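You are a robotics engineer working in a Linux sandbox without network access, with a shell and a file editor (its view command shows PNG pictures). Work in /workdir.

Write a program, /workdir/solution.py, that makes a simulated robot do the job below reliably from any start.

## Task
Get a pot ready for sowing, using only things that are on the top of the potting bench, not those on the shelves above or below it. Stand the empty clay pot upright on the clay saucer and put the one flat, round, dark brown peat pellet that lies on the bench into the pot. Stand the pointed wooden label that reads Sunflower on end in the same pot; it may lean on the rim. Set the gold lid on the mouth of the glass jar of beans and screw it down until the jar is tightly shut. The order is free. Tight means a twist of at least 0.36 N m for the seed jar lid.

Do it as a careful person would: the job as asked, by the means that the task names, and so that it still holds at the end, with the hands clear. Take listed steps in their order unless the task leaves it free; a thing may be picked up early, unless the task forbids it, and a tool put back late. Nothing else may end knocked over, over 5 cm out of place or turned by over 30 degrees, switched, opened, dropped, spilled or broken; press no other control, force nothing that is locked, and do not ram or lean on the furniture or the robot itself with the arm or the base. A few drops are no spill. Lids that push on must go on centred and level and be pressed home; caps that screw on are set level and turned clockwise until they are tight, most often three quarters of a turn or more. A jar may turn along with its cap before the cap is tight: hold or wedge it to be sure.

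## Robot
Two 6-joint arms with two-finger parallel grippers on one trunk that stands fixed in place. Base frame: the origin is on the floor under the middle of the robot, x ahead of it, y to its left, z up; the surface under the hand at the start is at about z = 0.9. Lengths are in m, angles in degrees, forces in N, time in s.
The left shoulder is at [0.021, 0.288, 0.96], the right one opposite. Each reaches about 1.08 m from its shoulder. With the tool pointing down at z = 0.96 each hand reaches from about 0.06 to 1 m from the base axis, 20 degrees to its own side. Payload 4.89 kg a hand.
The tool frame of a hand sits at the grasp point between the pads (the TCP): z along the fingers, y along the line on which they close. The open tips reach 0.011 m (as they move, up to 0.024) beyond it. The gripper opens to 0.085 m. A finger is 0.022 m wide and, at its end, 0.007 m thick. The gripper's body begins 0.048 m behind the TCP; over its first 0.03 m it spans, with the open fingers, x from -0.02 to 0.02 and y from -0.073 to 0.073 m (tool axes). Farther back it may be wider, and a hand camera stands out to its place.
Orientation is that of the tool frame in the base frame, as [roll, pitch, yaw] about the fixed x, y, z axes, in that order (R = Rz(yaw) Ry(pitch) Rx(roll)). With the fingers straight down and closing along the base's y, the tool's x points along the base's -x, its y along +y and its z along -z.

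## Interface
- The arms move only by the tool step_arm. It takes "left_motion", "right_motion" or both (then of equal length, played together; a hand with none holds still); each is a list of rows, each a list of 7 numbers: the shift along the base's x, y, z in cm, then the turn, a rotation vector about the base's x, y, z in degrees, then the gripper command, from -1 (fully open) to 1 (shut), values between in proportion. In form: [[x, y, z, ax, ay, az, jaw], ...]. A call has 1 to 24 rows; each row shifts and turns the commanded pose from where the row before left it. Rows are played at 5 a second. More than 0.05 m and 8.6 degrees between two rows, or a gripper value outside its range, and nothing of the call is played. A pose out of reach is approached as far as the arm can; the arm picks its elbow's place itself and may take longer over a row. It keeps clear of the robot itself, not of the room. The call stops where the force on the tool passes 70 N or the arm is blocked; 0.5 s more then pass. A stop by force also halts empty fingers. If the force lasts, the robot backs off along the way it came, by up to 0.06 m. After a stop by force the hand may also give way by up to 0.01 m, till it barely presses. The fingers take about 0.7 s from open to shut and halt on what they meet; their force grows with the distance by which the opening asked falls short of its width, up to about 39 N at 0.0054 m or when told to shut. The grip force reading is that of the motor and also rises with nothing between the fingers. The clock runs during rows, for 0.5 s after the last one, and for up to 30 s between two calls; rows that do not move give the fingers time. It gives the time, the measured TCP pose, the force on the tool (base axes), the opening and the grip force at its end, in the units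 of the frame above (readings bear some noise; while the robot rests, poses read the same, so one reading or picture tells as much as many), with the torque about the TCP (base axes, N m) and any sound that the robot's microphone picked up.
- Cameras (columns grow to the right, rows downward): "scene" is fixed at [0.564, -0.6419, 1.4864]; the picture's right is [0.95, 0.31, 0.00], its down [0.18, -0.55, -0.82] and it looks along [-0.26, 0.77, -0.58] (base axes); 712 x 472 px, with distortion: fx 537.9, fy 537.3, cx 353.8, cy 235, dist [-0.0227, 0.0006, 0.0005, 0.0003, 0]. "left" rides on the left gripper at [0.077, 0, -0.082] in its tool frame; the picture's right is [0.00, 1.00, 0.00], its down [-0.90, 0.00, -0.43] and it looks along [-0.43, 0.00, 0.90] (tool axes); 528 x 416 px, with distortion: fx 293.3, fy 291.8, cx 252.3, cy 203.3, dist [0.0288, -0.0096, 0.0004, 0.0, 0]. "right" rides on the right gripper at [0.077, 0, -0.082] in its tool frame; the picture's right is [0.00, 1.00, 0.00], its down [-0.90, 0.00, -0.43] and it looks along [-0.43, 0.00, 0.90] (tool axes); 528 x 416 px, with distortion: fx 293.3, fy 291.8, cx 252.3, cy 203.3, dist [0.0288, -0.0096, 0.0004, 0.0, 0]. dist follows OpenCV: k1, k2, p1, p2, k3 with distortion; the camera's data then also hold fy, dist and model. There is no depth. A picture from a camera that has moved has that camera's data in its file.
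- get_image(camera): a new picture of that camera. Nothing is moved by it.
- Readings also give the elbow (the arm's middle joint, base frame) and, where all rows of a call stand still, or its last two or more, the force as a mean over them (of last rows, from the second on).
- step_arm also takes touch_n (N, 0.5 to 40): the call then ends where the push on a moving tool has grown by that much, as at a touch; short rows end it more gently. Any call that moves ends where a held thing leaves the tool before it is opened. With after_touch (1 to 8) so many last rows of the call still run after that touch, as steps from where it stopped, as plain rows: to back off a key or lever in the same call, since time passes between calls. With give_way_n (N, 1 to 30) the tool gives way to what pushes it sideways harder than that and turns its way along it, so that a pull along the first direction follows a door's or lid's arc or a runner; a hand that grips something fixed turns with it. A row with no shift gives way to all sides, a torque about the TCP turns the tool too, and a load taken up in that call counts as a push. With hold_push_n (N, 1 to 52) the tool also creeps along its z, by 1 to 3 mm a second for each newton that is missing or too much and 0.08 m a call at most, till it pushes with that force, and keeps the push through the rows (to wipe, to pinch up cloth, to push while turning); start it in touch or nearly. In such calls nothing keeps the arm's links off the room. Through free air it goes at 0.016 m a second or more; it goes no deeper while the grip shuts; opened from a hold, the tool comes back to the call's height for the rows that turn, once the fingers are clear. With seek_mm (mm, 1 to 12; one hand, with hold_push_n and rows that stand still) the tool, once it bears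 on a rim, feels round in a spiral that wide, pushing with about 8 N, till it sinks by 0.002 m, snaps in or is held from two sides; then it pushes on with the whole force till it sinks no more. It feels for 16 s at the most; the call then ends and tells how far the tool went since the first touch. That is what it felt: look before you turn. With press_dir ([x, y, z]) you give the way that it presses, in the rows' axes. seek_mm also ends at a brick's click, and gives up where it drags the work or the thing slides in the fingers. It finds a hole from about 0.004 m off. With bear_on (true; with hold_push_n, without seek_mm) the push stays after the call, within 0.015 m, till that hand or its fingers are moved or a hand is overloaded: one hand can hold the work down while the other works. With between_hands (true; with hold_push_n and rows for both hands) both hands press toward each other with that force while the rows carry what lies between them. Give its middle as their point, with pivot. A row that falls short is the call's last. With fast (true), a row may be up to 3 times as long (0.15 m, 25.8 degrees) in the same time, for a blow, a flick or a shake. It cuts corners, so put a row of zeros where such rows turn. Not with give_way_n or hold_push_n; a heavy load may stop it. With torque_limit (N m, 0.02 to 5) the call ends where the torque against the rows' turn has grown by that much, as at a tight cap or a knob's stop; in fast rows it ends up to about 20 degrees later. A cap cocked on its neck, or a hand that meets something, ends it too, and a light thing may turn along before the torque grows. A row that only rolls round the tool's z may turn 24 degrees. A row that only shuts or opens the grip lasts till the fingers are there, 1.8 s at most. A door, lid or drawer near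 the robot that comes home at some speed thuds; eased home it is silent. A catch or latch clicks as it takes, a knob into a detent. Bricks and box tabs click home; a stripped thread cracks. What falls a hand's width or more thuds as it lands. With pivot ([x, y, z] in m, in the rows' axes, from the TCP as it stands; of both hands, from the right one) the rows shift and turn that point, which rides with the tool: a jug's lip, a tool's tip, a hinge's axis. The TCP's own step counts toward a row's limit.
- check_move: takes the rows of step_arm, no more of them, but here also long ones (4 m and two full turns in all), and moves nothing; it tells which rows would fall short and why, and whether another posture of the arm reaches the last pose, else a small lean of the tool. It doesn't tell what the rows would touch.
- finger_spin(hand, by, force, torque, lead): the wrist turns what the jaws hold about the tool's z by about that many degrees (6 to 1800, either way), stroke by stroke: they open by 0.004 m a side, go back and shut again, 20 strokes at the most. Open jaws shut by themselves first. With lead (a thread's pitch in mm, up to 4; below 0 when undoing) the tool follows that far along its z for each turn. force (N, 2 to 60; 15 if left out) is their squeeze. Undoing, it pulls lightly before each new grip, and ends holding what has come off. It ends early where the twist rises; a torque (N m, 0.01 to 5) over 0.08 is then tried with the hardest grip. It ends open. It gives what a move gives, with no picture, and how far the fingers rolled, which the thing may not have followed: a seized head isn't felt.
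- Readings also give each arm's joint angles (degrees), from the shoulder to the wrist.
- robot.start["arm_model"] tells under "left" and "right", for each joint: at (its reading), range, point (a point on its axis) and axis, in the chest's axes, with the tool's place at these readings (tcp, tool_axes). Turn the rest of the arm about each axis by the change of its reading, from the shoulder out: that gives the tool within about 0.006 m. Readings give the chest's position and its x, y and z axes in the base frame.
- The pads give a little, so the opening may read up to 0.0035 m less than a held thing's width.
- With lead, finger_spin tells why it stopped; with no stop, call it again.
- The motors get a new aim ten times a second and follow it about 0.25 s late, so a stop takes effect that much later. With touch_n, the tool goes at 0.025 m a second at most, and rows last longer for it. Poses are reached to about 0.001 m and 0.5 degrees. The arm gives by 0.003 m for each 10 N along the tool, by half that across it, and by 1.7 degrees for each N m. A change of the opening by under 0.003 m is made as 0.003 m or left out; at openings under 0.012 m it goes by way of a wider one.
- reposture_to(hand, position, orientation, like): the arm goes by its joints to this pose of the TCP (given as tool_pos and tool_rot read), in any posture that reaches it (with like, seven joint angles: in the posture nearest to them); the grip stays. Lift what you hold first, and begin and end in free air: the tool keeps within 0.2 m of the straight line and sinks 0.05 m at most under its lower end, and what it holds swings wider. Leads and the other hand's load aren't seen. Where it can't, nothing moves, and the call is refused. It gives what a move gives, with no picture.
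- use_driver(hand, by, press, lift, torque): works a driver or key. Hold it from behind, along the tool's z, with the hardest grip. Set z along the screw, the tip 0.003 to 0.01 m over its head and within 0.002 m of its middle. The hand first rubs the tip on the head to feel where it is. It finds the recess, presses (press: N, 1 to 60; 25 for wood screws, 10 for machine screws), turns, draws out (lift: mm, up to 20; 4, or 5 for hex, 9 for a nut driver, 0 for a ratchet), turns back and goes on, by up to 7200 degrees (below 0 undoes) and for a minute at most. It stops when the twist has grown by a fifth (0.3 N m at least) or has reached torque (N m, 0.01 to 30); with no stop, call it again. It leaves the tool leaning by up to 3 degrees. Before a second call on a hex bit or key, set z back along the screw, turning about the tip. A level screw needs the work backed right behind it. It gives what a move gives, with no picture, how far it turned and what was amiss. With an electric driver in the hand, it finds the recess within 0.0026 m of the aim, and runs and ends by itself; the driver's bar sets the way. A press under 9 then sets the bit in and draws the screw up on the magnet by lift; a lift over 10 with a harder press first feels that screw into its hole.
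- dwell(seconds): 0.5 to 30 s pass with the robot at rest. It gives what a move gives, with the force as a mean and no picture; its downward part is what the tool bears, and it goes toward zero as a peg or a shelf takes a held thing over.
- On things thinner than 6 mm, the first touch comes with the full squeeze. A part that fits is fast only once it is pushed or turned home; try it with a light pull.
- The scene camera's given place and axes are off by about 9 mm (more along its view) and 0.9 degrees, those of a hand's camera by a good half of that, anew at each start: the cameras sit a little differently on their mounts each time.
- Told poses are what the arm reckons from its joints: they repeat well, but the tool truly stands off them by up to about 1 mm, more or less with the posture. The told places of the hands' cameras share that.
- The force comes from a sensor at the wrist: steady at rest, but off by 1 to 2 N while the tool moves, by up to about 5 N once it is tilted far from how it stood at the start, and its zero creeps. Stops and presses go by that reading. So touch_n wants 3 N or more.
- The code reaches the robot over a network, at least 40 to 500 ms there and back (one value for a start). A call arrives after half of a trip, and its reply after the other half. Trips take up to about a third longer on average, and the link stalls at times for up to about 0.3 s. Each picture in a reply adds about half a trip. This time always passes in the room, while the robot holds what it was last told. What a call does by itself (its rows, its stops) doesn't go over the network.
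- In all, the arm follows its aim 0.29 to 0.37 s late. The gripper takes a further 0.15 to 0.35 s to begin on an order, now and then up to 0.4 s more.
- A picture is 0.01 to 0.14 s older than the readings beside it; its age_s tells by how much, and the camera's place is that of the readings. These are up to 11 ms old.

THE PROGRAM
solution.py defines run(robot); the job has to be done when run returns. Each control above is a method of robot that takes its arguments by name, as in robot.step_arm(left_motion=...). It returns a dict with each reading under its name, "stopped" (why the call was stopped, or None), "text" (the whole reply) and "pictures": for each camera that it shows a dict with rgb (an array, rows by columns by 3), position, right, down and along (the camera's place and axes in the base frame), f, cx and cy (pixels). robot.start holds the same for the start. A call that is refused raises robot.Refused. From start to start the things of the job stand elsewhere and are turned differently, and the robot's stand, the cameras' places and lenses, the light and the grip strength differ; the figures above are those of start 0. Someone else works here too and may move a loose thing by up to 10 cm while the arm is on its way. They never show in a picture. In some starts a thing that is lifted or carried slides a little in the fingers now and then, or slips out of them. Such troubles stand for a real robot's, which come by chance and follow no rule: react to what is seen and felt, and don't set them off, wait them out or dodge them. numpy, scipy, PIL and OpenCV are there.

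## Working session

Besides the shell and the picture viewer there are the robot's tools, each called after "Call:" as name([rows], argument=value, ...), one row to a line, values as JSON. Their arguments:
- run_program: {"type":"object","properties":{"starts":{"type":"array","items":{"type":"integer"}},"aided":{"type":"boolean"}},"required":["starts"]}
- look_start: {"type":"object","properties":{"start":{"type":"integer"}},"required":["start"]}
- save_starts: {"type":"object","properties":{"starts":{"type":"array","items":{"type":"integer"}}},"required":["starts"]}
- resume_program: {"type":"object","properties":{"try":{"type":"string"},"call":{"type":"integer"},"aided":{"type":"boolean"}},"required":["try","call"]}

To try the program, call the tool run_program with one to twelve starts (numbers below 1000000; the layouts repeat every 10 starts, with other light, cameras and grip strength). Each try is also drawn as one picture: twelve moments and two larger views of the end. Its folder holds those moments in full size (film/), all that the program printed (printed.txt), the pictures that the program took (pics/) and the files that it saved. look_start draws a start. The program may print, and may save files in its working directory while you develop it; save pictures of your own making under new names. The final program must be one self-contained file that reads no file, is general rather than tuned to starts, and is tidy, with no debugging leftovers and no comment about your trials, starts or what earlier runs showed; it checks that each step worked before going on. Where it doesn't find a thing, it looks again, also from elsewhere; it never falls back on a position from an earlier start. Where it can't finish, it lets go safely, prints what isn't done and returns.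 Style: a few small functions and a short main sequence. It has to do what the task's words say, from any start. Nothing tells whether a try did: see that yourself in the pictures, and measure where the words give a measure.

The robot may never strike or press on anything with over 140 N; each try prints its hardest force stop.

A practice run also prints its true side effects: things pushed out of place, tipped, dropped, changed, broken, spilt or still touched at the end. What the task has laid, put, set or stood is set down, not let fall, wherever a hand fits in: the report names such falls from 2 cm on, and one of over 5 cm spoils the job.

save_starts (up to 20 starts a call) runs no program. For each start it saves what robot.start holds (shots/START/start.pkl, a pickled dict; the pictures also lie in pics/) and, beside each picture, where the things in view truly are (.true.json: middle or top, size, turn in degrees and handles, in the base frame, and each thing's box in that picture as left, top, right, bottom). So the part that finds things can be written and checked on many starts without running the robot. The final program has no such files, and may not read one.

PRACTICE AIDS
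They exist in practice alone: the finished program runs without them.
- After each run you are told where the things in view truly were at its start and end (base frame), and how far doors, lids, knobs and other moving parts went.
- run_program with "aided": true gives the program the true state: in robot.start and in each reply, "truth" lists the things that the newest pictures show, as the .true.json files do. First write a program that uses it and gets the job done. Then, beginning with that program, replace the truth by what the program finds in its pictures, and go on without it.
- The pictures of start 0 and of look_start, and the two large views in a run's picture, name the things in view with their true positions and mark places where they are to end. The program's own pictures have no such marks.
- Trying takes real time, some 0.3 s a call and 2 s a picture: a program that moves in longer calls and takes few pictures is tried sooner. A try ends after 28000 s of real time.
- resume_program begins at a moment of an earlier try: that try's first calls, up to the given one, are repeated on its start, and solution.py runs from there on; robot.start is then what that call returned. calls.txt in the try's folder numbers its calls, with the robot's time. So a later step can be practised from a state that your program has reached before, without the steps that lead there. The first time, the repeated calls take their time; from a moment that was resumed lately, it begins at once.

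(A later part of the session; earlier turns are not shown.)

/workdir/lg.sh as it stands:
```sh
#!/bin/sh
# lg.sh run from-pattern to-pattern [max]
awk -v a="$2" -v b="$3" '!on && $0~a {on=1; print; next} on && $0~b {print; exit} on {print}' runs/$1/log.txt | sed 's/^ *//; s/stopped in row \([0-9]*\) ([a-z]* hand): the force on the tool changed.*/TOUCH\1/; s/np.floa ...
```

Call:
run_program(starts=[40,41,42,43,44,45,46,47,48,49], aided=true)

```text
start 40: the program ran to its end; ended at 344 s after 310 calls; force stops 0; side effects: none; picture: runs/022_start40/film.png
truly, at the start (base frame, m): clay pot middle [0.355, -0.059, 0.937], turned -105.0 degrees; clay saucer middle [0.583, -0.063, 0.907], turned 156.0 degrees; peat pellet middle [0.458, 0.039, 0.904], turned -153.0 degrees; plant label middle [0.401, -0.202, 0.901], turned -90.0 degrees; seed jar middle [0.547, 0.082, 0.944], turned -62.0 degrees; seed jar lid middle [0.45, 0.25, 0.906], turned 180.0 degrees; heat mat dial middle [0.712, 0.258, 0.94], turned to -60.0 degrees (shut -60.0, open 60.0); garden trowel middle [0.477, -0.381, 0.913], turned -172.0 degrees; heat mat middle [0.73, 0.397, 0.916], turned -90.0 degrees; seedling tray middle [0.46, 0.47, 0.934], turned 180.0 degrees; spider plant middle [0.789, -0.173, 0.975], turned 180.0 degrees; bag sealer press arm middle [0.704, -0.55, 1.065], turned to -32.0 degrees (shut -32.0, open 0.0)
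truly, at the end (base frame, m): clay pot middle [0.581, -0.063, 0.942], turned -109.0 degrees; clay saucer middle [0.583, -0.063, 0.907], turned 156.0 degrees; plant label middle [0.592, -0.057, 0.958], turned 16.0 degrees; seed jar middle [0.547, 0.082, 0.944], turned -62.0 degrees; garden trowel middle [0.477, -0.381, 0.913], turned -172.0 degrees; seedling tray middle [0.46, 0.47, 0.934], turned 180.0 degrees; seed pouch middle [0.43, -0.58, 0.901], its own corners [[0.466, -0.512, 0.9], [0.382, -0.519, 0.9], [0.393, -0.649, 0.9], [0.478, -0.641, 0.9]], 100% lying open; hand brush middle [0.519, -0.67, 0.939], turned 180.0 degrees; bag sealer press arm middle [0.704, -0.55, 1.065], turned to -32.0 degrees (shut -32.0, open 0.0); seed jar lid middle [0.547, 0.082, 0.985], turned -163.0 degrees; seed chest parsley drawer middle [0.626, -0.722, 1.158], slid to 0.0 (shut 0.0, open 0.125)
truly, parts that move: heat mat dial turns from -60 (shut) to 60 (open) degrees: -60 at the start, -60 to -60 on the way, -60 at the end; bag sealer press arm turns from -32 (shut) to 0 (open) degrees: -32 at the start, -32 to -32 on the way, -32 at the end; seed chest parsley drawer slides from 0 (shut) to 125 (open) mm: 0 at the start, 0 to 0 on the way, 0 at the end
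Done.
calls 310 pics 43 real 705 cpu 31

start 41: the program ran to its end; ended at 379 s after 336 calls; force stops 0; side effects: clay saucer was pushed out of place; picture: runs/022_start41/film.png
truly, at the start (base frame, m): clay pot middle [0.319, -0.152, 0.937], turned -49.0 degrees; clay saucer middle [0.678, 0.051, 0.907], turned -108.0 degrees; peat pellet middle [0.601, -0.06, 0.904], turned -12.0 degrees; plant label middle [0.556, -0.304, 0.901], turned 149.0 degrees; seed jar middle [0.461, -0.095, 0.944], turned 11.0 degrees; plant label middle [0.718, -0.271, 1.361], turned -91.0 degrees; plant label middle [0.754, -0.271, 1.361], turned -87.0 degrees; plant label middle [0.747, -0.389, 1.361], turned -93.0 degrees; plant label middle [0.786, -0.271, 1.361], turned -89.0 degrees; plant label middle [0.783, -0.389, 1.361], turned -91.0 degrees; plant label middle [0.82, -0.271, 1.361], turned -92.0 degrees; peat pellet middle [0.722, -0.039, 1.364], turned -92.0 degrees; plant label middle [0.818, -0.389, 1.361], turned -94.0 degrees; peat pellet middle [0.724, 0.058, 1.364], turned -90.0 degrees; seed jar lid middle [0.4, 0.2, 0.906], turned -180.0 degrees; plant label middle [0.855, -0.271, 1.361], turned -87.0 degrees
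truly, at the end (base frame, m): clay pot middle [0.782, 0.102, 0.942], turned 170.0 degrees; clay saucer middle [0.781, 0.1, 0.907], turned -94.0 degrees; peat pellet middle [0.782, 0.101, 0.915], turned -93.0 degrees; plant label middle [0.556, -0.304, 0.901], turned 149.0 degrees; seed jar middle [0.462, -0.093, 0.944], turned 12.0 degrees; seedling tray middle [0.41, 0.42, 0.934], turned -180.0 degrees; garden trowel middle [0.428, -0.43, 0.913], turned -172.0 degrees; seed pouch middle [0.38, -0.63, 0.901], its own corners [[0.417, -0.562, 0.9], [0.332, -0.569, 0.9], [0.343, -0.698, 0.9], [0.428, -0.691, 0.9]], 100% lying open; seed jar lid middle [0.462, -0.093, 0.985], turned -111.0 degrees; seed chest radish drawer middle [0.368, -0.771, 1.158], slid to 0.0 (shut 0.0, open 0.125); seed chest chili drawer middle [0.368, -0.771, 1.23], slid to 0.0 (shut 0.0, open 0.125); seed chest thyme drawer middle [0.264, -0.771, 1.158], slid to 0.0 (shut 0.0, open 0.125); bag sealer press arm middle [0.654, -0.6, 1.065], turned to -32.0 degrees (shut -32.0, open 0.0); seed chest cosmos drawer middle [0.264, -0.771, 1.23], slid to -0.0 (shut 0.0, open 0.125); hand brush middle [0.47, -0.72, 0.939], turned -180.0 degrees; seed chest cornflower drawer middle [0.472, -0.771, 1.158], slid to 0.0 (shut 0.0, open 0.125)
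truly, parts that move: seed chest thyme drawer slides from 0 (shut) to 125 (open) mm: 0 at the start, 0 to 0 on the way, 0 at the end; bag sealer press arm turns from -32 (shut) to 0 (open) degrees: -32 at the start, -32 to -32 on the way, -32 at the end; seed chest cosmos drawer slides from 0 (shut) to 125 (open) mm: -0 at the start, -0 to -0 on the way, -0 at the end; seed chest marigold drawer slides from 0 (shut) to 125 (open) mm: -0 at the start, -0 to -0 on the way, -0 at the end; heat mat dial turns from -60 (shut) to 60 (open) degrees: -60 at the start, -60 to -60 on the way, -60 at the end; seed chest lavender drawer slides from 0 (shut) to 125 (open) mm: -0 at the start, -0 to -0 on the way, -0 at the end; seed chest radish drawer slides from 0 (shut) to 125 (open) mm: 0 at the start, 0 to 0 on the way, 0 at the end; seed chest chili drawer slides from 0 (shut) to 125 (open) mm: 0 at the start, 0 to 0 on the way, 0 at the end
Setback: no clear way for the right hand
Setback: no room to look at the label
Setback: no room to look at the label
Setback: no room to look at the label
Setback: no room to look at the label
Setback: no room to look at the label
Setback: no room to look at the label
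Setback: no room to look at the label
Setback: no room to look at the label
Not in place: label.
calls 336 pics 59 real 774 cpu 32

start 42: the simulator could not run this start; take another

start 43: the program ran to its end; ended at 502 s after 327 calls; force stops 0; side effects: none; picture: runs/022_start43/film.png
truly, at the start (base frame, m): clay pot middle [0.414, -0.109, 0.937], turned 148.0 degrees; clay saucer middle [0.633, -0.019, 0.907], turned -17.0 degrees; peat pellet middle [0.482, -0.212, 0.904], turned -131.0 degrees; plant label middle [0.574, -0.244, 0.901], turned -110.0 degrees; seed jar middle [0.485, 0.026, 0.944], turned -141.0 degrees; seed jar lid middle [0.5, 0.25, 0.906], turned -180.0 degrees; peat pellet middle [0.822, 0.011, 1.364], turned -92.0 degrees
truly, at the end (base frame, m): clay pot middle [0.633, -0.019, 0.942], turned 140.0 degrees; clay saucer middle [0.633, -0.019, 0.907], turned -17.0 degrees; peat pellet middle [0.633, -0.019, 0.915], turned -153.0 degrees; plant label middle [0.647, -0.018, 0.96], turned 9.0 degrees; seed jar middle [0.484, 0.027, 0.944], turned -138.0 degrees; garden trowel middle [0.528, -0.38, 0.913], turned -172.0 degrees; seedling tray middle [0.51, 0.47, 0.934], turned -180.0 degrees; seed pouch middle [0.48, -0.58, 0.901], its own corners [[0.517, -0.512, 0.9], [0.432, -0.519, 0.9], [0.443, -0.648, 0.9], [0.528, -0.641, 0.9]], 100% lying open; hand brush middle [0.57, -0.67, 0.939], turned -180.0 degrees; seed jar lid middle [0.484, 0.027, 0.985], turned -180.0 degrees
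truly, parts that move: heat mat dial turns from -60 (shut) to 60 (open) degrees: -60 at the start, -60 to -60 on the way, -60 at the end
Done.
calls 327 pics 42 real 961 cpu 32

start 44: the program ran to its end; ended at 408 s after 345 calls; force stops 0; side effects: none; picture: runs/022_start44/film.png
truly, at the start (base frame, m): clay pot middle [0.351, -0.097, 0.937], turned -2.0 degrees; clay saucer middle [0.596, -0.189, 0.907], turned 29.0 degrees; peat pellet middle [0.381, -0.175, 0.904], turned -76.0 degrees; plant label middle [0.376, -0.326, 0.901], turned 177.0 degrees; seed jar middle [0.519, -0.017, 0.944], turned 128.0 degrees; seed jar lid middle [0.45, 0.2, 0.906], turned 180.0 degrees; heat mat dial middle [0.712, 0.208, 0.94], turned to -60.0 degrees (shut -60.0, open 60.0); garden trowel middle [0.477, -0.431, 0.913], turned -172.0 degrees; seedling tray middle [0.46, 0.42, 0.934], turned 180.0 degrees; bag sealer press arm middle [0.704, -0.6, 1.065], turned to -32.0 degrees (shut -32.0, open 0.0); heat mat middle [0.73, 0.347, 0.916], turned -90.0 degrees
truly, at the end (base frame, m): clay pot middle [0.594, -0.189, 0.942], turned -10.0 degrees; clay saucer middle [0.596, -0.189, 0.907], turned 29.0 degrees; plant label middle [0.607, -0.195, 0.96], turned -24.0 degrees; seed jar middle [0.52, -0.015, 0.944], turned 123.0 degrees; seedling tray middle [0.46, 0.42, 0.934], turned 180.0 degrees; garden trowel middle [0.477, -0.431, 0.913], turned -172.0 degrees; seed pouch middle [0.43, -0.63, 0.901], its own corners [[0.466, -0.562, 0.9], [0.382, -0.569, 0.9], [0.393, -0.699, 0.9], [0.478, -0.691, 0.9]], 100% lying open; hand brush middle [0.519, -0.72, 0.939], turned 180.0 degrees
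truly, parts that move: heat mat dial turns from -60 (shut) to 60 (open) degrees: -60 at the start, -60 to -60 on the way, -60 at the end; bag sealer press arm turns from -32 (shut) to 0 (open) degrees: -32 at the start, -32 to -32 on the way, -32 at the end
Setback: stopped in row 4 (right hand): the held thing left the tool; the commanded pose is now the measured one
Done.
calls 345 pics 50 real 794 cpu 31

start 45: the program ran to its end; ended at 335 s after 309 calls; force stops 0; side effects: none; picture: runs/022_start45/film.png
truly, at the start (base frame, m): clay pot middle [0.394, -0.115, 0.937], turned -115.0 degrees; clay saucer middle [0.592, -0.043, 0.907], turned 3.0 degrees; peat pellet middle [0.467, 0.079, 0.904], turned -149.0 degrees; plant label middle [0.388, -0.222, 0.901], turned 136.0 degrees; seed jar middle [0.559, 0.086, 0.944], turned 109.0 degrees; garden trowel middle [0.477, -0.381, 0.913], turned -172.0 degrees; seed jar lid middle [0.45, 0.25, 0.906], turned 180.0 degrees; bag sealer press arm middle [0.704, -0.55, 1.065], turned to -32.0 degrees (shut -32.0, open 0.0); spider plant middle [0.789, -0.173, 0.975], turned 180.0 degrees; bag sealer middle [0.71, -0.49, 0.945], turned 180.0 degrees
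truly, at the end (base frame, m): clay pot middle [0.591, -0.042, 0.942], turned -110.0 degrees; clay saucer middle [0.592, -0.043, 0.907], turned 3.0 degrees; plant label middle [0.602, -0.038, 0.958], turned 13.0 degrees; seed jar middle [0.558, 0.086, 0.944], turned 109.0 degrees; garden trowel middle [0.477, -0.381, 0.913], turned -172.0 degrees; seedling tray middle [0.46, 0.47, 0.934], turned 180.0 degrees; seed pouch middle [0.43, -0.58, 0.901], its own corners [[0.466, -0.512, 0.9], [0.382, -0.519, 0.9], [0.393, -0.649, 0.9], [0.478, -0.641, 0.9]], 100% lying open; hand brush middle [0.519, -0.67, 0.939], turned 180.0 degrees; seed jar lid middle [0.558, 0.086, 0.985], turned -93.0 degrees
truly, parts that move: bag sealer press arm turns from -32 (shut) to 0 (open) degrees: -32 at the start, -32 to -32 on the way, -32 at the end; heat mat dial turns from -60 (shut) to 60 (open) degrees: -60 at the start, -60 to -60 on the way, -60 at the end
Done.
calls 309 pics 43 real 689 cpu 31

start 46: the program ran to its end; ended at 395 s after 325 calls; force stops 0; side effects: none; picture: runs/022_start46/film.png
truly, at the start (base frame, m): clay pot middle [0.395, -0.245, 0.937], turned -134.0 degrees; clay saucer middle [0.41, 0.038, 0.907], turned 81.0 degrees; peat pellet middle [0.583, -0.199, 0.904], turned 142.0 degrees; plant label middle [0.641, -0.284, 0.901], turned 88.0 degrees; seed jar middle [0.582, 0.135, 0.944], turned 107.0 degrees; garden trowel middle [0.478, -0.38, 0.913], turned -172.0 degrees; seed jar lid middle [0.45, 0.25, 0.906], turned -180.0 degrees; bag sealer press arm middle [0.704, -0.55, 1.065], turned to -32.0 degrees (shut -32.0, open 0.0); seed chest sunflower drawer middle [0.522, -0.721, 1.23], slid to -0.0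 (shut 0.0, open 0.125); seed chest chili drawer middle [0.418, -0.721, 1.23], slid to 0.0 (shut 0.0, open 0.125); seed chest tomato drawer middle [0.522, -0.721, 1.302], slid to 0.0 (shut 0.0, open 0.125); seed chest cornflower drawer middle [0.522, -0.721, 1.158], slid to 0.0 (shut 0.0, open 0.125); seed chest radish drawer middle [0.418, -0.721, 1.158], slid to 0.0 (shut 0.0, open 0.125); seed pouch middle [0.43, -0.58, 0.901], its own corners [[0.467, -0.512, 0.9], [0.382, -0.519, 0.9], [0.393, -0.648, 0.9], [0.478, -0.641, 0.9]], 100% lying open; seed chest lettuce drawer middle [0.626, -0.721, 1.23], slid to 0.0 (shut 0.0, open 0.125)
truly, at the end (base frame, m): clay pot middle [0.408, 0.038, 0.942], turned -120.0 degrees; clay saucer middle [0.41, 0.038, 0.907], turned 81.0 degrees; peat pellet middle [0.409, 0.036, 0.915], turned 144.0 degrees; plant label middle [0.419, 0.046, 0.961], turned 47.0 degrees; seed jar middle [0.581, 0.134, 0.944], turned 107.0 degrees; garden trowel middle [0.478, -0.38, 0.913], turned -172.0 degrees; seedling tray middle [0.46, 0.47, 0.934], turned -180.0 degrees; seed chest thyme drawer middle [0.314, -0.721, 1.158], slid to 0.0 (shut 0.0, open 0.125); seed pouch middle [0.43, -0.58, 0.901], its own corners [[0.467, -0.512, 0.9], [0.382, -0.519, 0.9], [0.393, -0.648, 0.9], [0.478, -0.641, 0.9]], 100% lying open; seed chest cosmos drawer middle [0.314, -0.721, 1.23], slid to -0.0 (shut 0.0, open 0.125); seed chest radish drawer middle [0.418, -0.721, 1.158], slid to 0.0 (shut 0.0, open 0.125); seed chest chili drawer middle [0.418, -0.721, 1.23], slid to 0.0 (shut 0.0, open 0.125); seed packet middle [0.314, -0.752, 1.151], turned 179.0 degrees; seed packet middle [0.418, -0.752, 1.145], turned -180.0 degrees; hand brush middle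 [0.52, -0.67, 0.939], turned -180.0 degrees; seed chest cornflower drawer middle [0.522, -0.721, 1.158], slid to 0.0 (shut 0.0, open 0.125)
truly, parts that move: bag sealer press arm turns from -32 (shut) to 0 (open) degrees: -32 at the start, -32 to -32 on the way, -32 at the end; seed chest sunflower drawer slides from 0 (shut) to 125 (open) mm: -0 at the start, -0 to -0 on the way, -0 at the end; seed chest chili drawer slides from 0 (shut) to 125 (open) mm: 0 at the start, 0 to 0 on the way, 0 at the end; seed chest tomato drawer slides from 0 (shut) to 125 (open) mm: 0 at the start, 0 to 0 on the way, 0 at the end; seed chest cornflower drawer slides from 0 (shut) to 125 (open) mm: 0 at the start, 0 to 0 on the way, 0 at the end; seed chest radish drawer slides from 0 (shut) to 125 (open) mm: 0 at the start, 0 to 0 on the way, 0 at the end; seed chest lettuce drawer slides from 0 (shut) to 125 (open) mm: 0 at the start, 0 to 0 on the way, 0 at the end; seed chest thyme drawer slides from 0 (shut) to 125 (open) mm: 0 at the start, 0 to 0 on the way, 0 at the end
Done.
calls 325 pics 43 real 770 cpu 31

start 47: the program ran to its end; ended at 1132 s after 931 calls; force stops 0; side effects: plant tag on the floor; picture: runs/022_start47/film.png
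truly, at the start (base frame, m): clay pot middle [0.485, 0.014, 0.937], turned 160.0 degrees; clay saucer middle [0.62, -0.03, 0.907], turned 180.0 degrees; peat pellet middle [0.385, -0.2, 0.904], turned -119.0 degrees; plant label middle [0.494, -0.152, 0.901], turned 71.0 degrees; seed jar middle [0.652, 0.165, 0.944], turned -50.0 degrees; seed jar lid middle [0.45, 0.3, 0.906], turned 180.0 degrees; plant label middle [0.768, -0.171, 1.361], turned -91.0 degrees; peat pellet middle [0.774, 0.158, 1.364], turned -90.0 degrees; peat pellet middle [0.782, 0.109, 1.364], turned -94.0 degrees; plant label middle [0.804, -0.171, 1.361], turned -87.0 degrees; heat mat dial middle [0.712, 0.308, 0.94], turned to -60.0 degrees (shut -60.0, open 60.0); garden trowel middle [0.477, -0.331, 0.913], turned -172.0 degrees; peat pellet middle [0.826, 0.158, 1.364], turned -89.0 degrees; peat pellet middle [0.772, 0.06, 1.364], turned -92.0 degrees; plant label middle [0.797, -0.29, 1.361], turned -93.0 degrees; seedling tray middle [0.46, 0.52, 0.934], turned 180.0 degrees
truly, at the end (base frame, m): clay pot middle [0.619, -0.03, 0.942], turned 161.0 degrees; clay saucer middle [0.62, -0.03, 0.907], turned 180.0 degrees; plant label middle [0.235, -0.314, 0.001], turned 50.0 degrees; seed jar middle [0.653, 0.164, 0.944], turned -51.0 degrees; garden trowel middle [0.477, -0.331, 0.913], turned -172.0 degrees; seedling tray middle [0.46, 0.52, 0.934], turned 180.0 degrees; seed pouch middle [0.43, -0.53, 0.901], its own corners [[0.466, -0.462, 0.9], [0.382, -0.469, 0.9], [0.393, -0.599, 0.9], [0.478, -0.591, 0.9]], 100% lying open; hand brush middle [0.519, -0.62, 0.939], turned 180.0 degrees; seed jar lid middle [0.653, 0.164, 0.985], turned -44.0 degrees; heat mat dial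 middle [0.712, 0.308, 0.94], turned to -60.0 degrees (shut -60.0, open 60.0); bag sealer middle [0.71, -0.44, 0.945], turned 180.0 degrees
truly, parts that move: heat mat dial turns from -60 (shut) to 60 (open) degrees: -60 at the start, -60 to -60 on the way, -60 at the end; bag sealer press arm turns from -32 (shut) to 0 (open) degrees: -32 at the start, -32 to -32 on the way, -32 at the end
Setback: the label is not in the hand
Setback: the label was not found
Setback: the label was not found
Setback: the label was not found
Setback: the label was not found
Setback: the label was not found
Setback: the label was not found
Setback: the label was not found
Not in place: label.
calls 931 pics 217 real 1980 cpu 202

start 48: the program ran to its end; ended at 464 s after 400 calls; force stops 0; side effects: none; picture: runs/022_start48/film.png
truly, at the start (base frame, m): clay pot middle [0.44, -0.197, 0.937], turned 122.0 degrees; clay saucer middle [0.643, -0.198, 0.907], turned -9.0 degrees; peat pellet middle [0.595, -0.066, 0.904], turned -96.0 degrees; plant label middle [0.535, -0.239, 0.901], turned -82.0 degrees; seed jar middle [0.71, 0.093, 0.944], turned 107.0 degrees; garden trowel middle [0.528, -0.38, 0.913], turned -172.0 degrees; seed jar lid middle [0.5, 0.25, 0.906], turned -180.0 degrees; bag sealer press arm middle [0.754, -0.55, 1.065], turned to -32.0 degrees (shut -32.0, open 0.0); seed pouch middle [0.48, -0.58, 0.901], its own corners [[0.517, -0.512, 0.9], [0.432, -0.519, 0.9], [0.443, -0.648, 0.9], [0.528, -0.641, 0.9]], 100% lying open; seed chest chili drawer middle [0.468, -0.721, 1.23], slid to 0.0 (shut 0.0, open 0.125); seed chest radish drawer middle [0.468, -0.721, 1.158], slid to 0.0 (shut 0.0, open 0.125); seed chest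 sunflower drawer middle [0.572, -0.721, 1.23], slid to -0.0 (shut 0.0, open 0.125); seed chest cornflower drawer middle [0.572, -0.721, 1.158], slid to 0.0 (shut 0.0, open 0.125)
truly, at the end (base frame, m): clay pot middle [0.642, -0.194, 0.942], turned 120.0 degrees; clay saucer middle [0.643, -0.198, 0.907], turned -9.0 degrees; plant label middle [0.656, -0.196, 0.96], turned -17.0 degrees; seed jar middle [0.71, 0.093, 0.944], turned 107.0 degrees; garden trowel middle [0.528, -0.38, 0.913], turned -172.0 degrees; seedling tray middle [0.51, 0.47, 0.934], turned -180.0 degrees; seed chest thyme drawer middle [0.364, -0.721, 1.158], slid to 0.0 (shut 0.0, open 0.125); seed pouch middle [0.48, -0.58, 0.901], its own corners [[0.517, -0.512, 0.9], [0.432, -0.519, 0.9], [0.443, -0.648, 0.9], [0.528, -0.641, 0.9]], 100% lying open; seed chest radish drawer middle [0.468, -0.721, 1.158], slid to 0.0 (shut 0.0, open 0.125); seed chest chili drawer middle [0.468, -0.721, 1.23], slid to 0.0 (shut 0.0, open 0.125); seed packet middle [0.468, -0.752, 1.145], turned -180.0 degrees; hand brush middle [0.57, -0.67, 0.939], turned -180.0 degrees; seed chest cornflower drawer middle [0.572, -0.721, 1.158], slid to 0.0 (shut 0.0, open 0.125); seed chest sunflower drawer middle [0.572, -0.721, 1.23], slid to -0.0 (shut 0.0, open 0.125); seed packet middle [0.572, -0.752, 1.151], turned 180.0 degrees; bag sealer press arm middle [0.754, -0.55, 1.065], turned to -32.0 degrees (shut -32.0, open 0.0)
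truly, parts that move: bag sealer press arm turns from -32 (shut) to 0 (open) degrees: -32 at the start, -32 to -32 on the way, -32 at the end; seed chest chili drawer slides from 0 (shut) to 125 (open) mm: 0 at the start, 0 to 0 on the way, 0 at the end; seed chest radish drawer slides from 0 (shut) to 125 (open) mm: 0 at the start, 0 to 0 on the way, 0 at the end; seed chest sunflower drawer slides from 0 (shut) to 125 (open) mm: -0 at the start, -0 to -0 on the way, -0 at the end; seed chest cornflower drawer slides from 0 (shut) to 125 (open) mm: 0 at the start, 0 to 0 on the way, 0 at the end; heat mat dial turns from -60 (shut) to 60 (open) degrees: -60 at the start, -60 to -60 on the way, -60 at the end; seed chest thyme drawer slides from 0 (shut) to 125 (open) mm: 0 at the start, 0 to 0 on the way, 0 at the end
Setback: stopped in row 11 (right hand): the held thing left the tool; the commanded pose is now the measured one
Done.
calls 400 pics 57 real 902 cpu 43

start 49: the program ran to its end; ended at 417 s after 371 calls; force stops 0; side effects: none; picture: runs/022_start49/film.png
truly, at the start (base frame, m): clay pot middle [0.419, -0.111, 0.937], turned 23.0 degrees; clay saucer middle [0.577, -0.174, 0.907], turned -16.0 degrees; peat pellet middle [0.544, -0.026, 0.904], turned 71.0 degrees; plant label middle [0.582, -0.328, 0.901], turned -17.0 degrees; seed jar middle [0.756, 0.086, 0.944], turned 175.0 degrees; seed jar lid middle [0.45, 0.2, 0.906], turned 180.0 degrees; garden trowel middle [0.477, -0.431, 0.913], turned -172.0 degrees; peat pellet middle [0.774, 0.058, 1.364], turned -90.0 degrees; peat pellet middle [0.782, 0.009, 1.364], turned -94.0 degrees; heat mat dial middle [0.712, 0.208, 0.94], turned to -60.0 degrees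 (shut -60.0, open 60.0); seedling tray middle [0.46, 0.42, 0.934], turned 180.0 degrees; peat pellet middle [0.826, 0.058, 1.364], turned -89.0 degrees; bag sealer press arm middle [0.704, -0.6, 1.065], turned to -32.0 degrees (shut -32.0, open 0.0); spider plant middle [0.789, -0.223, 0.975], turned 180.0 degrees; peat pellet middle [0.831, 0.009, 1.364], turned -93.0 degrees; heat mat middle [0.73, 0.347, 0.916], turned -90.0 degrees
truly, at the end (base frame, m): clay pot middle [0.577, -0.175, 0.942], turned 50.0 degrees; clay saucer middle [0.577, -0.174, 0.907], turned -16.0 degrees; plant label middle [0.588, -0.182, 0.959], turned -19.0 degrees; seed jar middle [0.756, 0.088, 0.944], turned 162.0 degrees; seedling tray middle [0.46, 0.42, 0.934], turned 180.0 degrees; garden trowel middle [0.477, -0.431, 0.913], turned -172.0 degrees; seed pouch middle [0.43, -0.63, 0.901], its own corners [[0.466, -0.562, 0.9], [0.382, -0.569, 0.9], [0.393, -0.699, 0.9], [0.478, -0.691, 0.9]], 100% lying open; seed chest thyme drawer middle [0.314, -0.772, 1.158], slid to 0.0 (shut 0.0, open 0.125); seed chest radish drawer middle [0.418, -0.772, 1.158], slid to 0.0 (shut 0.0, open 0.125); hand brush middle [0.519, -0.72, 0.939], turned 180.0 degrees; seed chest cornflower drawer middle [0.522, -0.772, 1.158], slid to 0.0 (shut 0.0, open 0.125); bag sealer press arm middle [0.704, -0.6, 1.065], turned to -32.0 degrees (shut -32.0, open 0.0)
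truly, parts that move: heat mat dial turns from -60 (shut) to 60 (open) degrees: -60 at the start, -60 to -60 on the way, -60 at the end; bag sealer press arm turns from -32 (shut) to 0 (open) degrees: -32 at the start, -32 to -32 on the way, -32 at the end; seed chest thyme drawer slides from 0 (shut) to 125 (open) mm: 0 at the start, 0 to 0 on the way, 0 at the end; seed chest radish drawer slides from 0 (shut) to 125 (open) mm: 0 at the start, 0 to 0 on the way, 0 at the end; seed chest cornflower drawer slides from 0 (shut) to 125 (open) mm: 0 at the start, 0 to 0 on the way, 0 at the end
Setback: the fingers do not get far enough down round the pot
Done.
calls 371 pics 50 real 825 cpu 36
```

```bash
cd /workdir; grep -n "\* saucer\|Setback\|^> " runs/022_start41/log.txt | cut -c1-140 | head -40
```

```text
1:> search ['jar', 'label', 'lid', 'pellet', 'pot', 'saucer']
21:> calibrate ('lid', 'saucer', 'pellet')
55:> calibrate ('label', 'saucer', 'pellet')
91:> stand_pot
143:       * saucer (0.781, 0.1, 0.9, -94.0, 0)
158:  ! Setback no clear way for the right hand
159:> let_go
175:> let_go
176:> search ['pot']
187:> stand_pot
259:> drop_pellet
313:> shut_jar
458:> stand_label
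471:        ! Setback no room to look at the label
472:      ! Setback no room to look at the label
473:    ! Setback no room to look at the label
474:  ! Setback no room to look at the label
475:> let_go
476:> let_go
477:> stand_label
489:        ! Setback no room to look at the label
490:      ! Setback no room to look at the label
491:    ! Setback no room to look at the label
492:  ! Setback no room to look at the label
493:> let_go
494:> let_go
495:> stand_label
507:        ! Setback no room to look at the label
508:      ! Setback no room to look at the label
509:    ! Setback no room to look at the label
510:  ! Setback no room to look at the label
511:> let_go
512:> let_go
513:> stand_label
525:        ! Setback no room to look at the label
526:      ! Setback no room to look at the label
527:    ! Setback no room to look at the label
528:  ! Setback no room to look at the label
529:> let_go
530:> let_go
```

```bash
cd /workdir; W=170 ./lg.sh 022_start47 "> take_label" "> search" 70 | grep -v "> notice"
```

```text
> take_label
> reach_for label
> locate label (0.0, 0.0)
#296 t352 r n6 [0.4975 -0.1527 1.0208] [40. 0.3] w 0.0853 F [0.4, 0.4, 0.2] Tz -0.01 
#297 image 40
= seen label [0.4934 -0.1527 0.9 251.0593] fit 1.00 seen 1.00 err [-0.6 -0.7]
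= seen label [0.4934 -0.1527 0.9 251.0593] fit 1.00 seen 1.00 err [-0.6 -0.7]
> locate label (0.0, 0.0)
#299 t354 r n2 [0.4929 -0.1542 0.9622] [40. -0.] w 0.0853 F [0.2, 0.3, 0.1] Tz 0.02 
#300 image 41
= seen label [0.4935 -0.1523 0.9 251.0587] fit 0.97 seen 1.00 err [-0.5 -0.3]
= seen label [0.4935 -0.1523 0.9 251.0587] fit 0.97 seen 1.00 err [-0.5 -0.3]
#301 t357 r n1 [0.4928 -0.1541 0.9622] [40. -0.] w 0.03 F [0.3, 0.3, -0.2] Tz 0.02 
#303 t359 r n5 [0.5058 -0.1151 0.9501] [71.2 -0.1] w 0.0297 F [-0.1, 0.2, 0.2] Tz 0.02 
#305 t360 r n1 [0.5061 -0.1151 0.9275] [71.1 -0.1] w 0.0297 F [0.1, 0.6, 0.5] Tz 0.01 
#306 t362 r n10 {'touch_n': 4.0} [0.5059 -0.115 0.9238] [71.1 -0.1] w 0.03 F [-0.3, 0.2, 0.7] Tz 0.01 TOUCH7
> close_on label
#307 t363 r n1 [0.5059 -0.115 0.9242] [71.1 -0.1] w 0.0181 F [0.0, 0.0, 2.4] Tz -0.01 
* label (0.493, -0.152, 0.9, 71.0, 0)
#309 t365 r n2 [0.5055 -0.1149 0.932] [71.1 -0.1] w 0.0181 F [0.1, 0.5, 0.0] Tz -0.01 
* label (0.493, -0.152, 0.908, 71.0, 0)
#311 t369 r n15 [0.2672 -0.1203 0.9318] [180.2 0.4] w 0.0181 F [0.4, 0.3, 0.3] Tz 0.01 
* label (0.306, -0.12, 0.907, -180.0, 0)
#313 t370 r n3 [0.2672 -0.1202 0.9244] [180.2 0.2] w 0.0181 F [0.6, 0.3, 1.8] Tz 0.02 
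* label (0.306, -0.12, 0.9, -180.0, 0)
> release [(0.30800000000000005), (-0.11999999999999977), 0.9, 0.0]
#314 t372 r n1 [0.2672 -0.1202 0.9233] [180.2 0.2] w 0.03 F [-0.2, 0.3, 0.6] Tz 0.01 heard: thud
> close_on label
#315 t374 r n6 {'touch_n': 4.0} [0.267 -0.1195 0.9076] [180.2 0.2] w 0.03 F [-0.1, 0.1, 0.5] Tz 0.01 
#316 t375 r n1 [0.267 -0.1195 0.9076] [180.2 0.2] w 0.0084 F [0.1, 0.2, 0.9] Tz 0.01 
! Setback the label is not in the hand
! Setback the label is not in the hand
! Setback the label is not in the hand
> let_go
> let_go
> release [(0.267), (-0.1195), 0.9, 0.0]
#317 t377 r n1 [0.267 -0.1195 0.9076] [180.2 0.2] w 0.03 F [0.1, 0.4, 0.7] Tz 0.0 
#319 t379 r n8 [0.2668 -0.1191 1.0218] [180.2 0.5] w 0.0305 F [0.1, 0.4, 0.0] Tz 0.0 
#320 t381 r n1 [0.2669 -0.1191 1.0218] [180.2 0.5] w 0.0853 F [0.2, 0.5, 0.1] Tz 0.01 
> check_contents label
> look_into_pot
> locate pot (-12.0, 0.058)
#322 t384 r n7 [0.5606 -0.0184 1.0516] [169.9 -11.6] w 0.0853 F [-0.8, 0.0, 1.4] Tz -0.01 
#323 image 42
= seen pot [0.6172 -0.0298 0.905 0.] fit 0.96 seen 1.00 err [-1.8 0.2]
= seen pot [0.6172 -0.0298 0.905 0.] fit 0.96 seen 1.00 err [-1.8 0.2]
= seen pot [0.6172 -0.0298 0.905 0.] fit 0.96 seen 1.00 err [-1.8 0.2]
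! Setback the label is not in the pot
> search ['label']
```

```bash
cd /workdir; sed -n 128,186p runs/022_start41/log.txt | sed 's/^ *//; s/np.float64//g; s/  */ /g' | cut -c1-190 | grep -v "> notice"; sed -n 1,20p runs/022_start41/log.txt | grep "= "
```

```text
#101 t104 r n2 [ 0.3199 -0.152 0.9961] [ 0.1 -0.1] w 0.0853 F [0.1, -0.2, 0.0] Tz 0.0 
#102 t106 r n8 {'touch_n': 4.0} [ 0.3198 -0.1519 0.9682] [ 0.1 -0.1] w 0.0853 F [-0.4, 0.2, 0.6] Tz 0.0 
> close_on pot
#103 t109 r n11 {'touch_n': 4.0} [ 0.3199 -0.1518 0.9377] [ 0.1 -0.1] w 0.0853 F [-0.5, 0.1, 0.6] Tz 0.01 
#104 t111 r n1 [ 0.3201 -0.1518 0.9413] [0.2 0.2] w 0.0735 F [-2.1, -1.5, 9.5] Tz 0.01 
* pot (0.318, -0.152, 0.9, -58.0, 0)
#106 t113 r n5 [ 0.3193 -0.1522 0.9709] [ 0.1 -0.1] w 0.0693 F [-0.3, 0.2, -0.2] Tz -0.01 
* pot (0.318, -0.152, 0.9, -60.0, 0)
> locate saucer (0.0, 0.048)
#108 t116 r n7 [ 0.4156 -0.0092 0.971 ] [-13.3 -0. ] w 0.0693 F [-0.4, 0.1, 0.2] Tz 0.02 
* pot (0.415, -0.009, 0.9, -73.0, 0)
#110 t118 r n6 [0.5543 0.0226 0.9711] [ 2.8 -0.1] w 0.0693 F [-0.8, -0.3, -0.2] Tz 0.0 
* pot (0.553, 0.022, 0.9, -57.0, 0)
#112 t121 r n7 [0.7238 0.0483 0.9712] [0. 0.1] w 0.0693 F [-1.4, 0.4, 0.1] Tz -0.02 
* pot (0.723, 0.048, 0.9, -60.0, 0)
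* saucer (0.781, 0.1, 0.9, -94.0, 0)
#113 image 26
#115 t124 r n10 [0.6832 0.0293 1.0227] [-69.8 0. ] w 0.0693 F [-0.2, 0.1, -1.7] Tz 0.0 
* pot (0.683, 0.03, 0.95, -130.0, 0)
#116 image 27
* pot (0.683, 0.03, 0.951, -130.0, 0)
= seen saucer [0.7805 0.1007 0.9 0. ] fit 1.00 seen 1.00 err [-0.5 0.7]
#118 t127 r n6 [0.7612 0.0543 0.986 ] [-109.9 -0.3] w 0.0693 F [-8.0, -2.2, 27.0] Tz 0.06 
* pot (0.762, 0.055, 0.914, -170.0, 0)
#119 image 28
= seen saucer [0.7814 0.0998 0.9 0. ] fit 1.00 seen 0.65 err [ 0.4 -0.2]
= seen saucer [0.7814 0.0998 0.9 0. ] fit 1.00 seen 0.65 err [ 0.4 -0.2]
! Setback no clear way for the right hand
> let_go
#121 t129 r n5 [0.7634 0.0543 1.0078] [-110. 0.] w 0.0693 F [-0.2, -0.1, -1.8] Tz -0.01 
* pot (0.764, 0.055, 0.935, -170.0, 0)
#123 t132 r n5 [ 0.6977 -0.0095 0.9719] [-88.5 -0.1] w 0.0693 F [4.4, 5.8, 16.8] Tz -0.09 
* pot (0.698, -0.008, 0.9, -148.0, 0)
#125 t135 r n13 [ 0.4775 -0.2184 0.9653] [-96.9 -0.2] w 0.0693 F [7.5, 8.0, 25.1] Tz 0.06 
* pot (0.478, -0.216, 0.9, -157.0, 0)
* pellet (0.567, -0.068, 0.9, -57.0, 0)
#127 t139 r n14 [ 0.3214 -0.1536 0.9631] [-0.1 1.7] w 0.0693 F [8.5, -2.5, 26.1] Tz -0.08 
* pot (0.319, -0.154, 0.9, -61.0, 0)
#128 t140 r n7 {'touch_n': 4.0} [ 0.321 -0.154 0.9623] [-0. 1.7] w 0.0689 F [-0.4, 0.0, -1.5] Tz 0.0 stopped in row 2 (right hand): the force on the tool changed by as much as was asked; the
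* pot (0.319, -0.154, 0.901, -60.0, 0)
> release [(0.321), (-0.154), 0.9, 0.0]
#129 t141 r n1 [ 0.3213 -0.1539 0.9628] [-0. 1.7] w 0.0853 F [-0.5, 0.2, 0.0] Tz 0.0 
* pot (0.319, -0.155, 0.9, -60.0, 0)
#131 t144 r n4 [ 0.3223 -0.1528 1.0226] [0. 1.7] w 0.0853 F [-0.6, -0.1, -0.2] Tz -0.01 
> let_go
> search ['pot']
#133 t146 r n7 [ 0.3409 -0.3991 1.1599] [0.1 0.2] w 0.0853 F [-0.3, 0.1, 0.3] Tz 0.01 
#135 t148 l n3 [0.3802 0.3205 1.1706] [ 0.1 -0.2] w 0.0853 F [-0.1, -0.2, -0.2] Tz 0.01 
#136 image 29
#138 t150 l n4 [0.5402 0.3003 1.1704] [ 0. -0.3] w 0.0853 F [0.1, 0.0, 0.3] Tz -0.01 
#139 image 30
#141 t152 l n6 [0.5398 0.04 1.1703] [-0. -0.2] w 0.0853 F [0.0, 0.1, -0.3] Tz 0.02 
#142 image 31
#144 t154 l n4 [0.3795 0.0404 1.17 ] [0.1 0. ] w 0.0853 F [0.4, -0.3, -0.1] Tz -0.01 
#145 image 32
= 0.272 {'lid': array([0.3999, 0.1983, 0.9 , 0. ]), 'saucer': array([0.7814, 0.0998, 0.9 , 0. ]), 'jar': array([ 0.46, -0.1 , 0.9 , 0. ]), 'pellet': array([ 0.5963, -0.0625, 0.9 , 0. ]), 'la
  = 0.272 {'lid': array([0.4006, 0.2003, 0.9   , 0.    ]), 'saucer': array([0.6773, 0.0492, 0.9   , 0.    ]), 'jar': array([ 0.46, -0.1 ,  0.9 ,  0.  ]), 'pellet': array([ 0.5963, -0.0625,  0.9   ,  0.    ]), 'pot': array([ 0.3171, -0.1527,  0.9   ,  0.    ]), 'label': array([  0.5525,  -0.3069,   0.9   , 328.8653])}
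```

View /workdir/runs/022_start41/film.png

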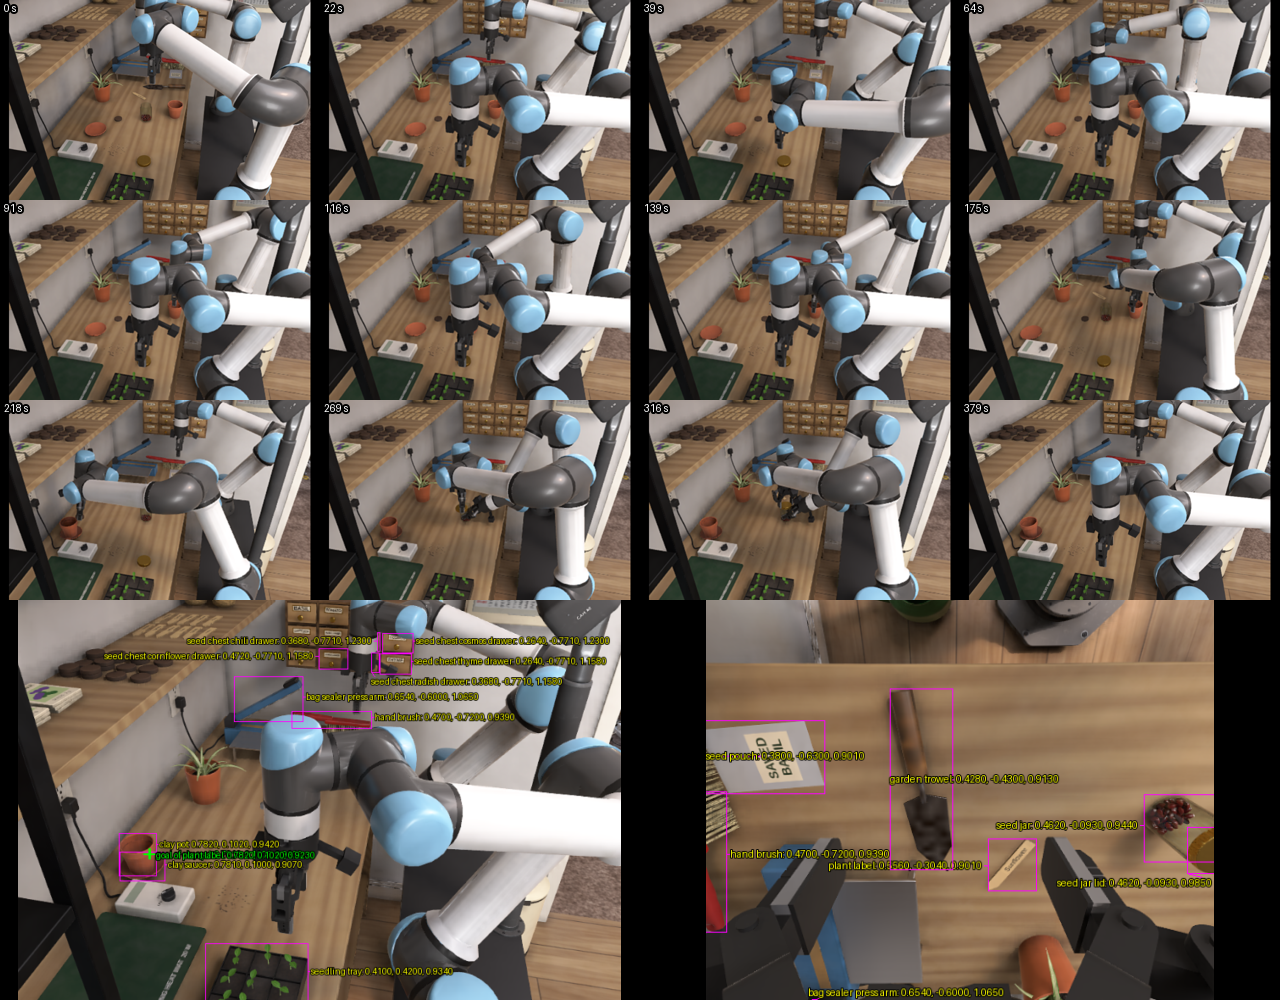

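```bash
cd /workdir; for r in runs/021_* runs/022_*; do [ -f $r/log.txt ] || continue; echo "== $r"; awk '/> stand_pot/{on=1} on&&/> close_on pot/{n++} on&&/n1[01] \{.touch_n/{p=1} p{print; c++} c>=6{exit}' $r/log.txt | sed 's/^ *//; s/np.float64//g; s/  */ /g; s/{.touch_n.: 4.0}//' | grep -v "> " | cut -c1-110; done
```

```text
== runs/021_start26
#118 t125 r n11  [ 0.3932 -0.2443 0.9359] [ 0.1 -0. ] w 0.0853 F [0.2, -0.6, 0.9] Tz 0.03 
#119 t126 r n1 [ 0.3936 -0.2433 0.9401] [-0. 0.2] w 0.074 F [-3.3, -2.3, 13.7] Tz 0.0 
* pot (0.391, -0.243, 0.9, -120.0, 0)
#121 t128 r n5 [ 0.3949 -0.2443 0.9685] [ 0.1 -0. ] w 0.0737 F [0.1, -0.4, -1.3] Tz 0.0 
* pot (0.393, -0.244, 0.928, -120.0, 0)
== runs/021_start35
#110 t111 r n11  [ 0.3939 -0.1151 0.936 ] [10.2 -0. ] w 0.0852 F [-0.3, -0.3, 0.4] Tz -0.01 
#111 t112 r n1 [ 0.3944 -0.1148 0.9402] [10.2 0.3] w 0.0745 F [0.7, -0.2, 8.8] Tz -0.05 
* pot (0.394, -0.115, 0.9, -111.0, 0)
#113 t114 r n5 [ 0.3941 -0.1151 0.9683] [10.2 -0. ] w 0.074 F [0.3, 0.8, -1.7] Tz -0.02 
* pot (0.394, -0.115, 0.928, -111.0, 0)
== runs/021_start37
#120 t127 r n11  [0.5161 0.0697 0.9351] [-18.9 -0. ] w 0.0848 F [0.2, -0.2, 0.0] Tz 0.01 
#121 t128 r n1 [0.516 0.0698 0.9391] [-18.9 0.1] w 0.0752 F [-1.6, -0.3, 8.8] Tz 0.02 
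* pot (0.514, 0.071, 0.9, 161.0, 0)
#123 t130 r n5 [0.5164 0.0699 0.9676] [-18.9 -0. ] w 0.0735 F [0.4, -0.3, -2.5] Tz 0.0 
* pot (0.514, 0.071, 0.927, 161.0, 0)
== runs/021_start38
#110 t133 r n11  [ 0.4402 -0.1982 0.9357] [10. 0.] w 0.0851 F [-0.7, -0.1, 0.1] Tz 0.01 
#111 t135 r n1 [ 0.4404 -0.1977 0.94 ] [10. 0.2] w 0.0736 F [-4.9, -0.6, 11.0] Tz 0.02 
* pot (0.439, -0.198, 0.9, 130.0, 0)
#113 t137 r n5 [ 0.44 -0.198 0.9681] [10. 0.1] w 0.0736 F [-0.7, 0.3, -2.2] Tz 0.0 
* pot (0.439, -0.198, 0.928, 130.0, 0)
== runs/022_start40
#110 t110 r n11  [ 0.3578 -0.0565 0.9376] [10.4 0. ] w 0.0853 F [0.4, 0.6, 0.6] Tz 0.0 
#111 t111 r n1 [ 0.3582 -0.0562 0.9403] [10.9 0.2] w 0.0735 F [-1.8, 0.8, 7.8] Tz 0.02 
* pot (0.355, -0.057, 0.9, -109.0, 0)
#113 t113 r n5 [ 0.3589 -0.0561 0.9698] [10.9 0.1] w 0.0735 F [0.4, 0.1, -1.9] Tz -0.03 
* pot (0.356, -0.057, 0.93, -109.0, 0)
== runs/022_start41
#103 t109 r n11  [ 0.3199 -0.1518 0.9377] [ 0.1 -0.1] w 0.0853 F [-0.5, 0.1, 0.6] Tz 0.01 
#104 t111 r n1 [ 0.3201 -0.1518 0.9413] [0.2 0.2] w 0.0735 F [-2.1, -1.5, 9.5] Tz 0.01 
* pot (0.318, -0.152, 0.9, -58.0, 0)
#106 t113 r n5 [ 0.3193 -0.1522 0.9709] [ 0.1 -0.1] w 0.0693 F [-0.3, 0.2, -0.2] Tz -0.01 
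* pot (0.318, -0.152, 0.9, -60.0, 0)
== runs/022_start43
#118 t168 r n11  [ 0.4161 -0.1101 0.9331] [24.9 0. ] w 0.085 F [-0.4, -0.4, 0.2] Tz 0.01 
#119 t170 r n1 [ 0.4161 -0.1094 0.9368] [25. 0.2] w 0.078 F [-3.1, 0.1, 10.9] Tz 0.05 
* pot (0.415, -0.11, 0.9, 145.0, 0)
#121 t172 r n4 [ 0.4158 -0.1096 0.9641] [24.9 0. ] w 0.0737 F [-0.4, -0.3, -1.6] Tz -0.01 
* pot (0.414, -0.11, 0.924, 145.0, 0)
== runs/022_start44
#111 t119 r n11  [ 0.3547 -0.0965 0.9354] [-9.8 0.1] w 0.0853 F [-0.1, 0.0, 0.2] Tz 0.03 
#112 t121 r n1 [ 0.355 -0.0962 0.9381] [-9.8 0.2] w 0.0759 F [0.7, -0.3, 6.3] Tz 0.03 
#114 t122 r n4 [ 0.3556 -0.0963 0.9664] [-9.8 0.1] w 0.0759 F [0.3, 0.3, -1.6] Tz 0.0 
* pot (0.352, -0.096, 0.928, -10.0, 0)
#116 t126 r n13 [ 0.6443 -0.1995 0.9662] [-9.8 0.1] w 0.0732 F [-0.1, 0.2, -1.8] Tz 0.01 
== runs/022_start45
#110 t107 r n11  [ 0.3953 -0.1146 0.9346] [10.2 0. ] w 0.0847 F [0.0, 0.2, 0.1] Tz 0.03 
#111 t108 r n1 [ 0.3963 -0.1146 0.938 ] [10.2 0.2] w 0.0768 F [-1.9, 1.0, 8.4] Tz 0.04 
* pot (0.394, -0.115, 0.9, -110.0, 0)
#113 t110 r n4 [ 0.3961 -0.1144 0.9664] [10.2 0. ] w 0.0768 F [0.3, 0.2, -1.6] Tz -0.01 
* pot (0.394, -0.115, 0.928, -110.0, 0)
== runs/022_start46
#129 t145 r n11  [ 0.3906 -0.2465 0.9371] [-3.7 -0.1] w 0.0852 F [-0.1, -0.4, 0.0] Tz 0.02 
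#130 t146 r n1 [ 0.3912 -0.2466 0.9401] [-3.8 0.1] w 0.0736 F [0.4, -1.1, 6.7] Tz -0.01 
* pot (0.39, -0.247, 0.9, -124.0, 0)
#132 t148 r n4 [ 0.3908 -0.2472 0.9685] [-3.7 -0.1] w 0.0736 F [-0.2, -0.5, -2.2] Tz -0.01 
* pot (0.39, -0.247, 0.928, -124.0, 0)
== runs/022_start47
#118 t132 r n11  [0.4841 0.0153 0.9363] [38.7 0.2] w 0.0853 F [0.0, 0.2, 0.4] Tz 0.02 
#119 t133 r n1 [0.4845 0.0153 0.9396] [38.7 0.3] w 0.0753 F [-2.4, -0.7, 8.7] Tz 0.0 
* pot (0.484, 0.015, 0.9, 159.0, 0)
#121 t135 r n4 [0.484 0.0153 0.9681] [38.7 0.1] w 0.0753 F [-0.3, 0.3, -1.6] Tz -0.01 
* pot (0.484, 0.015, 0.928, 159.0, 0)
== runs/022_start48
#113 t121 r n11  [ 0.467 -0.1213 0.935 ] [0.3 0. ] w 0.0851 F [-0.5, 0.1, 1.0] Tz -0.01 
#114 t122 r n1 [ 0.4673 -0.1214 0.939 ] [0.3 0.2] w 0.0765 F [-1.6, -2.4, 10.5] Tz -0.03 
* pot (0.465, -0.121, 0.9, 121.0, 0)
#116 t124 r n5 [ 0.4681 -0.122 0.9674] [0.3 0.4] w 0.0765 F [0.0, 0.2, -1.4] Tz -0.02 
* pot (0.465, -0.122, 0.928, 121.0, 0)
== runs/022_start49
#257 t298 r n11  [ 0.4179 -0.1101 0.9325] [-20.1 -0.4] w 0.0852 F [0.0, -0.5, 0.6] Tz 0.0 
#258 t299 r n1 [ 0.4185 -0.1099 0.9363] [-20.1 -0.3] w 0.078 F [-2.4, -1.3, 9.5] Tz 0.02 
#260 t301 r n4 [ 0.4173 -0.1099 0.9647] [-20.1 -0.4] w 0.0736 F [-0.8, 0.2, -0.9] Tz 0.0 
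* pot (0.418, -0.11, 0.924, 40.0, 0)
#262 t304 r n9 [ 0.6213 -0.1823 0.9649] [-10.1 -0.1] w 0.0736 F [-1.2, 0.8, -0.8] Tz 0.01 
```

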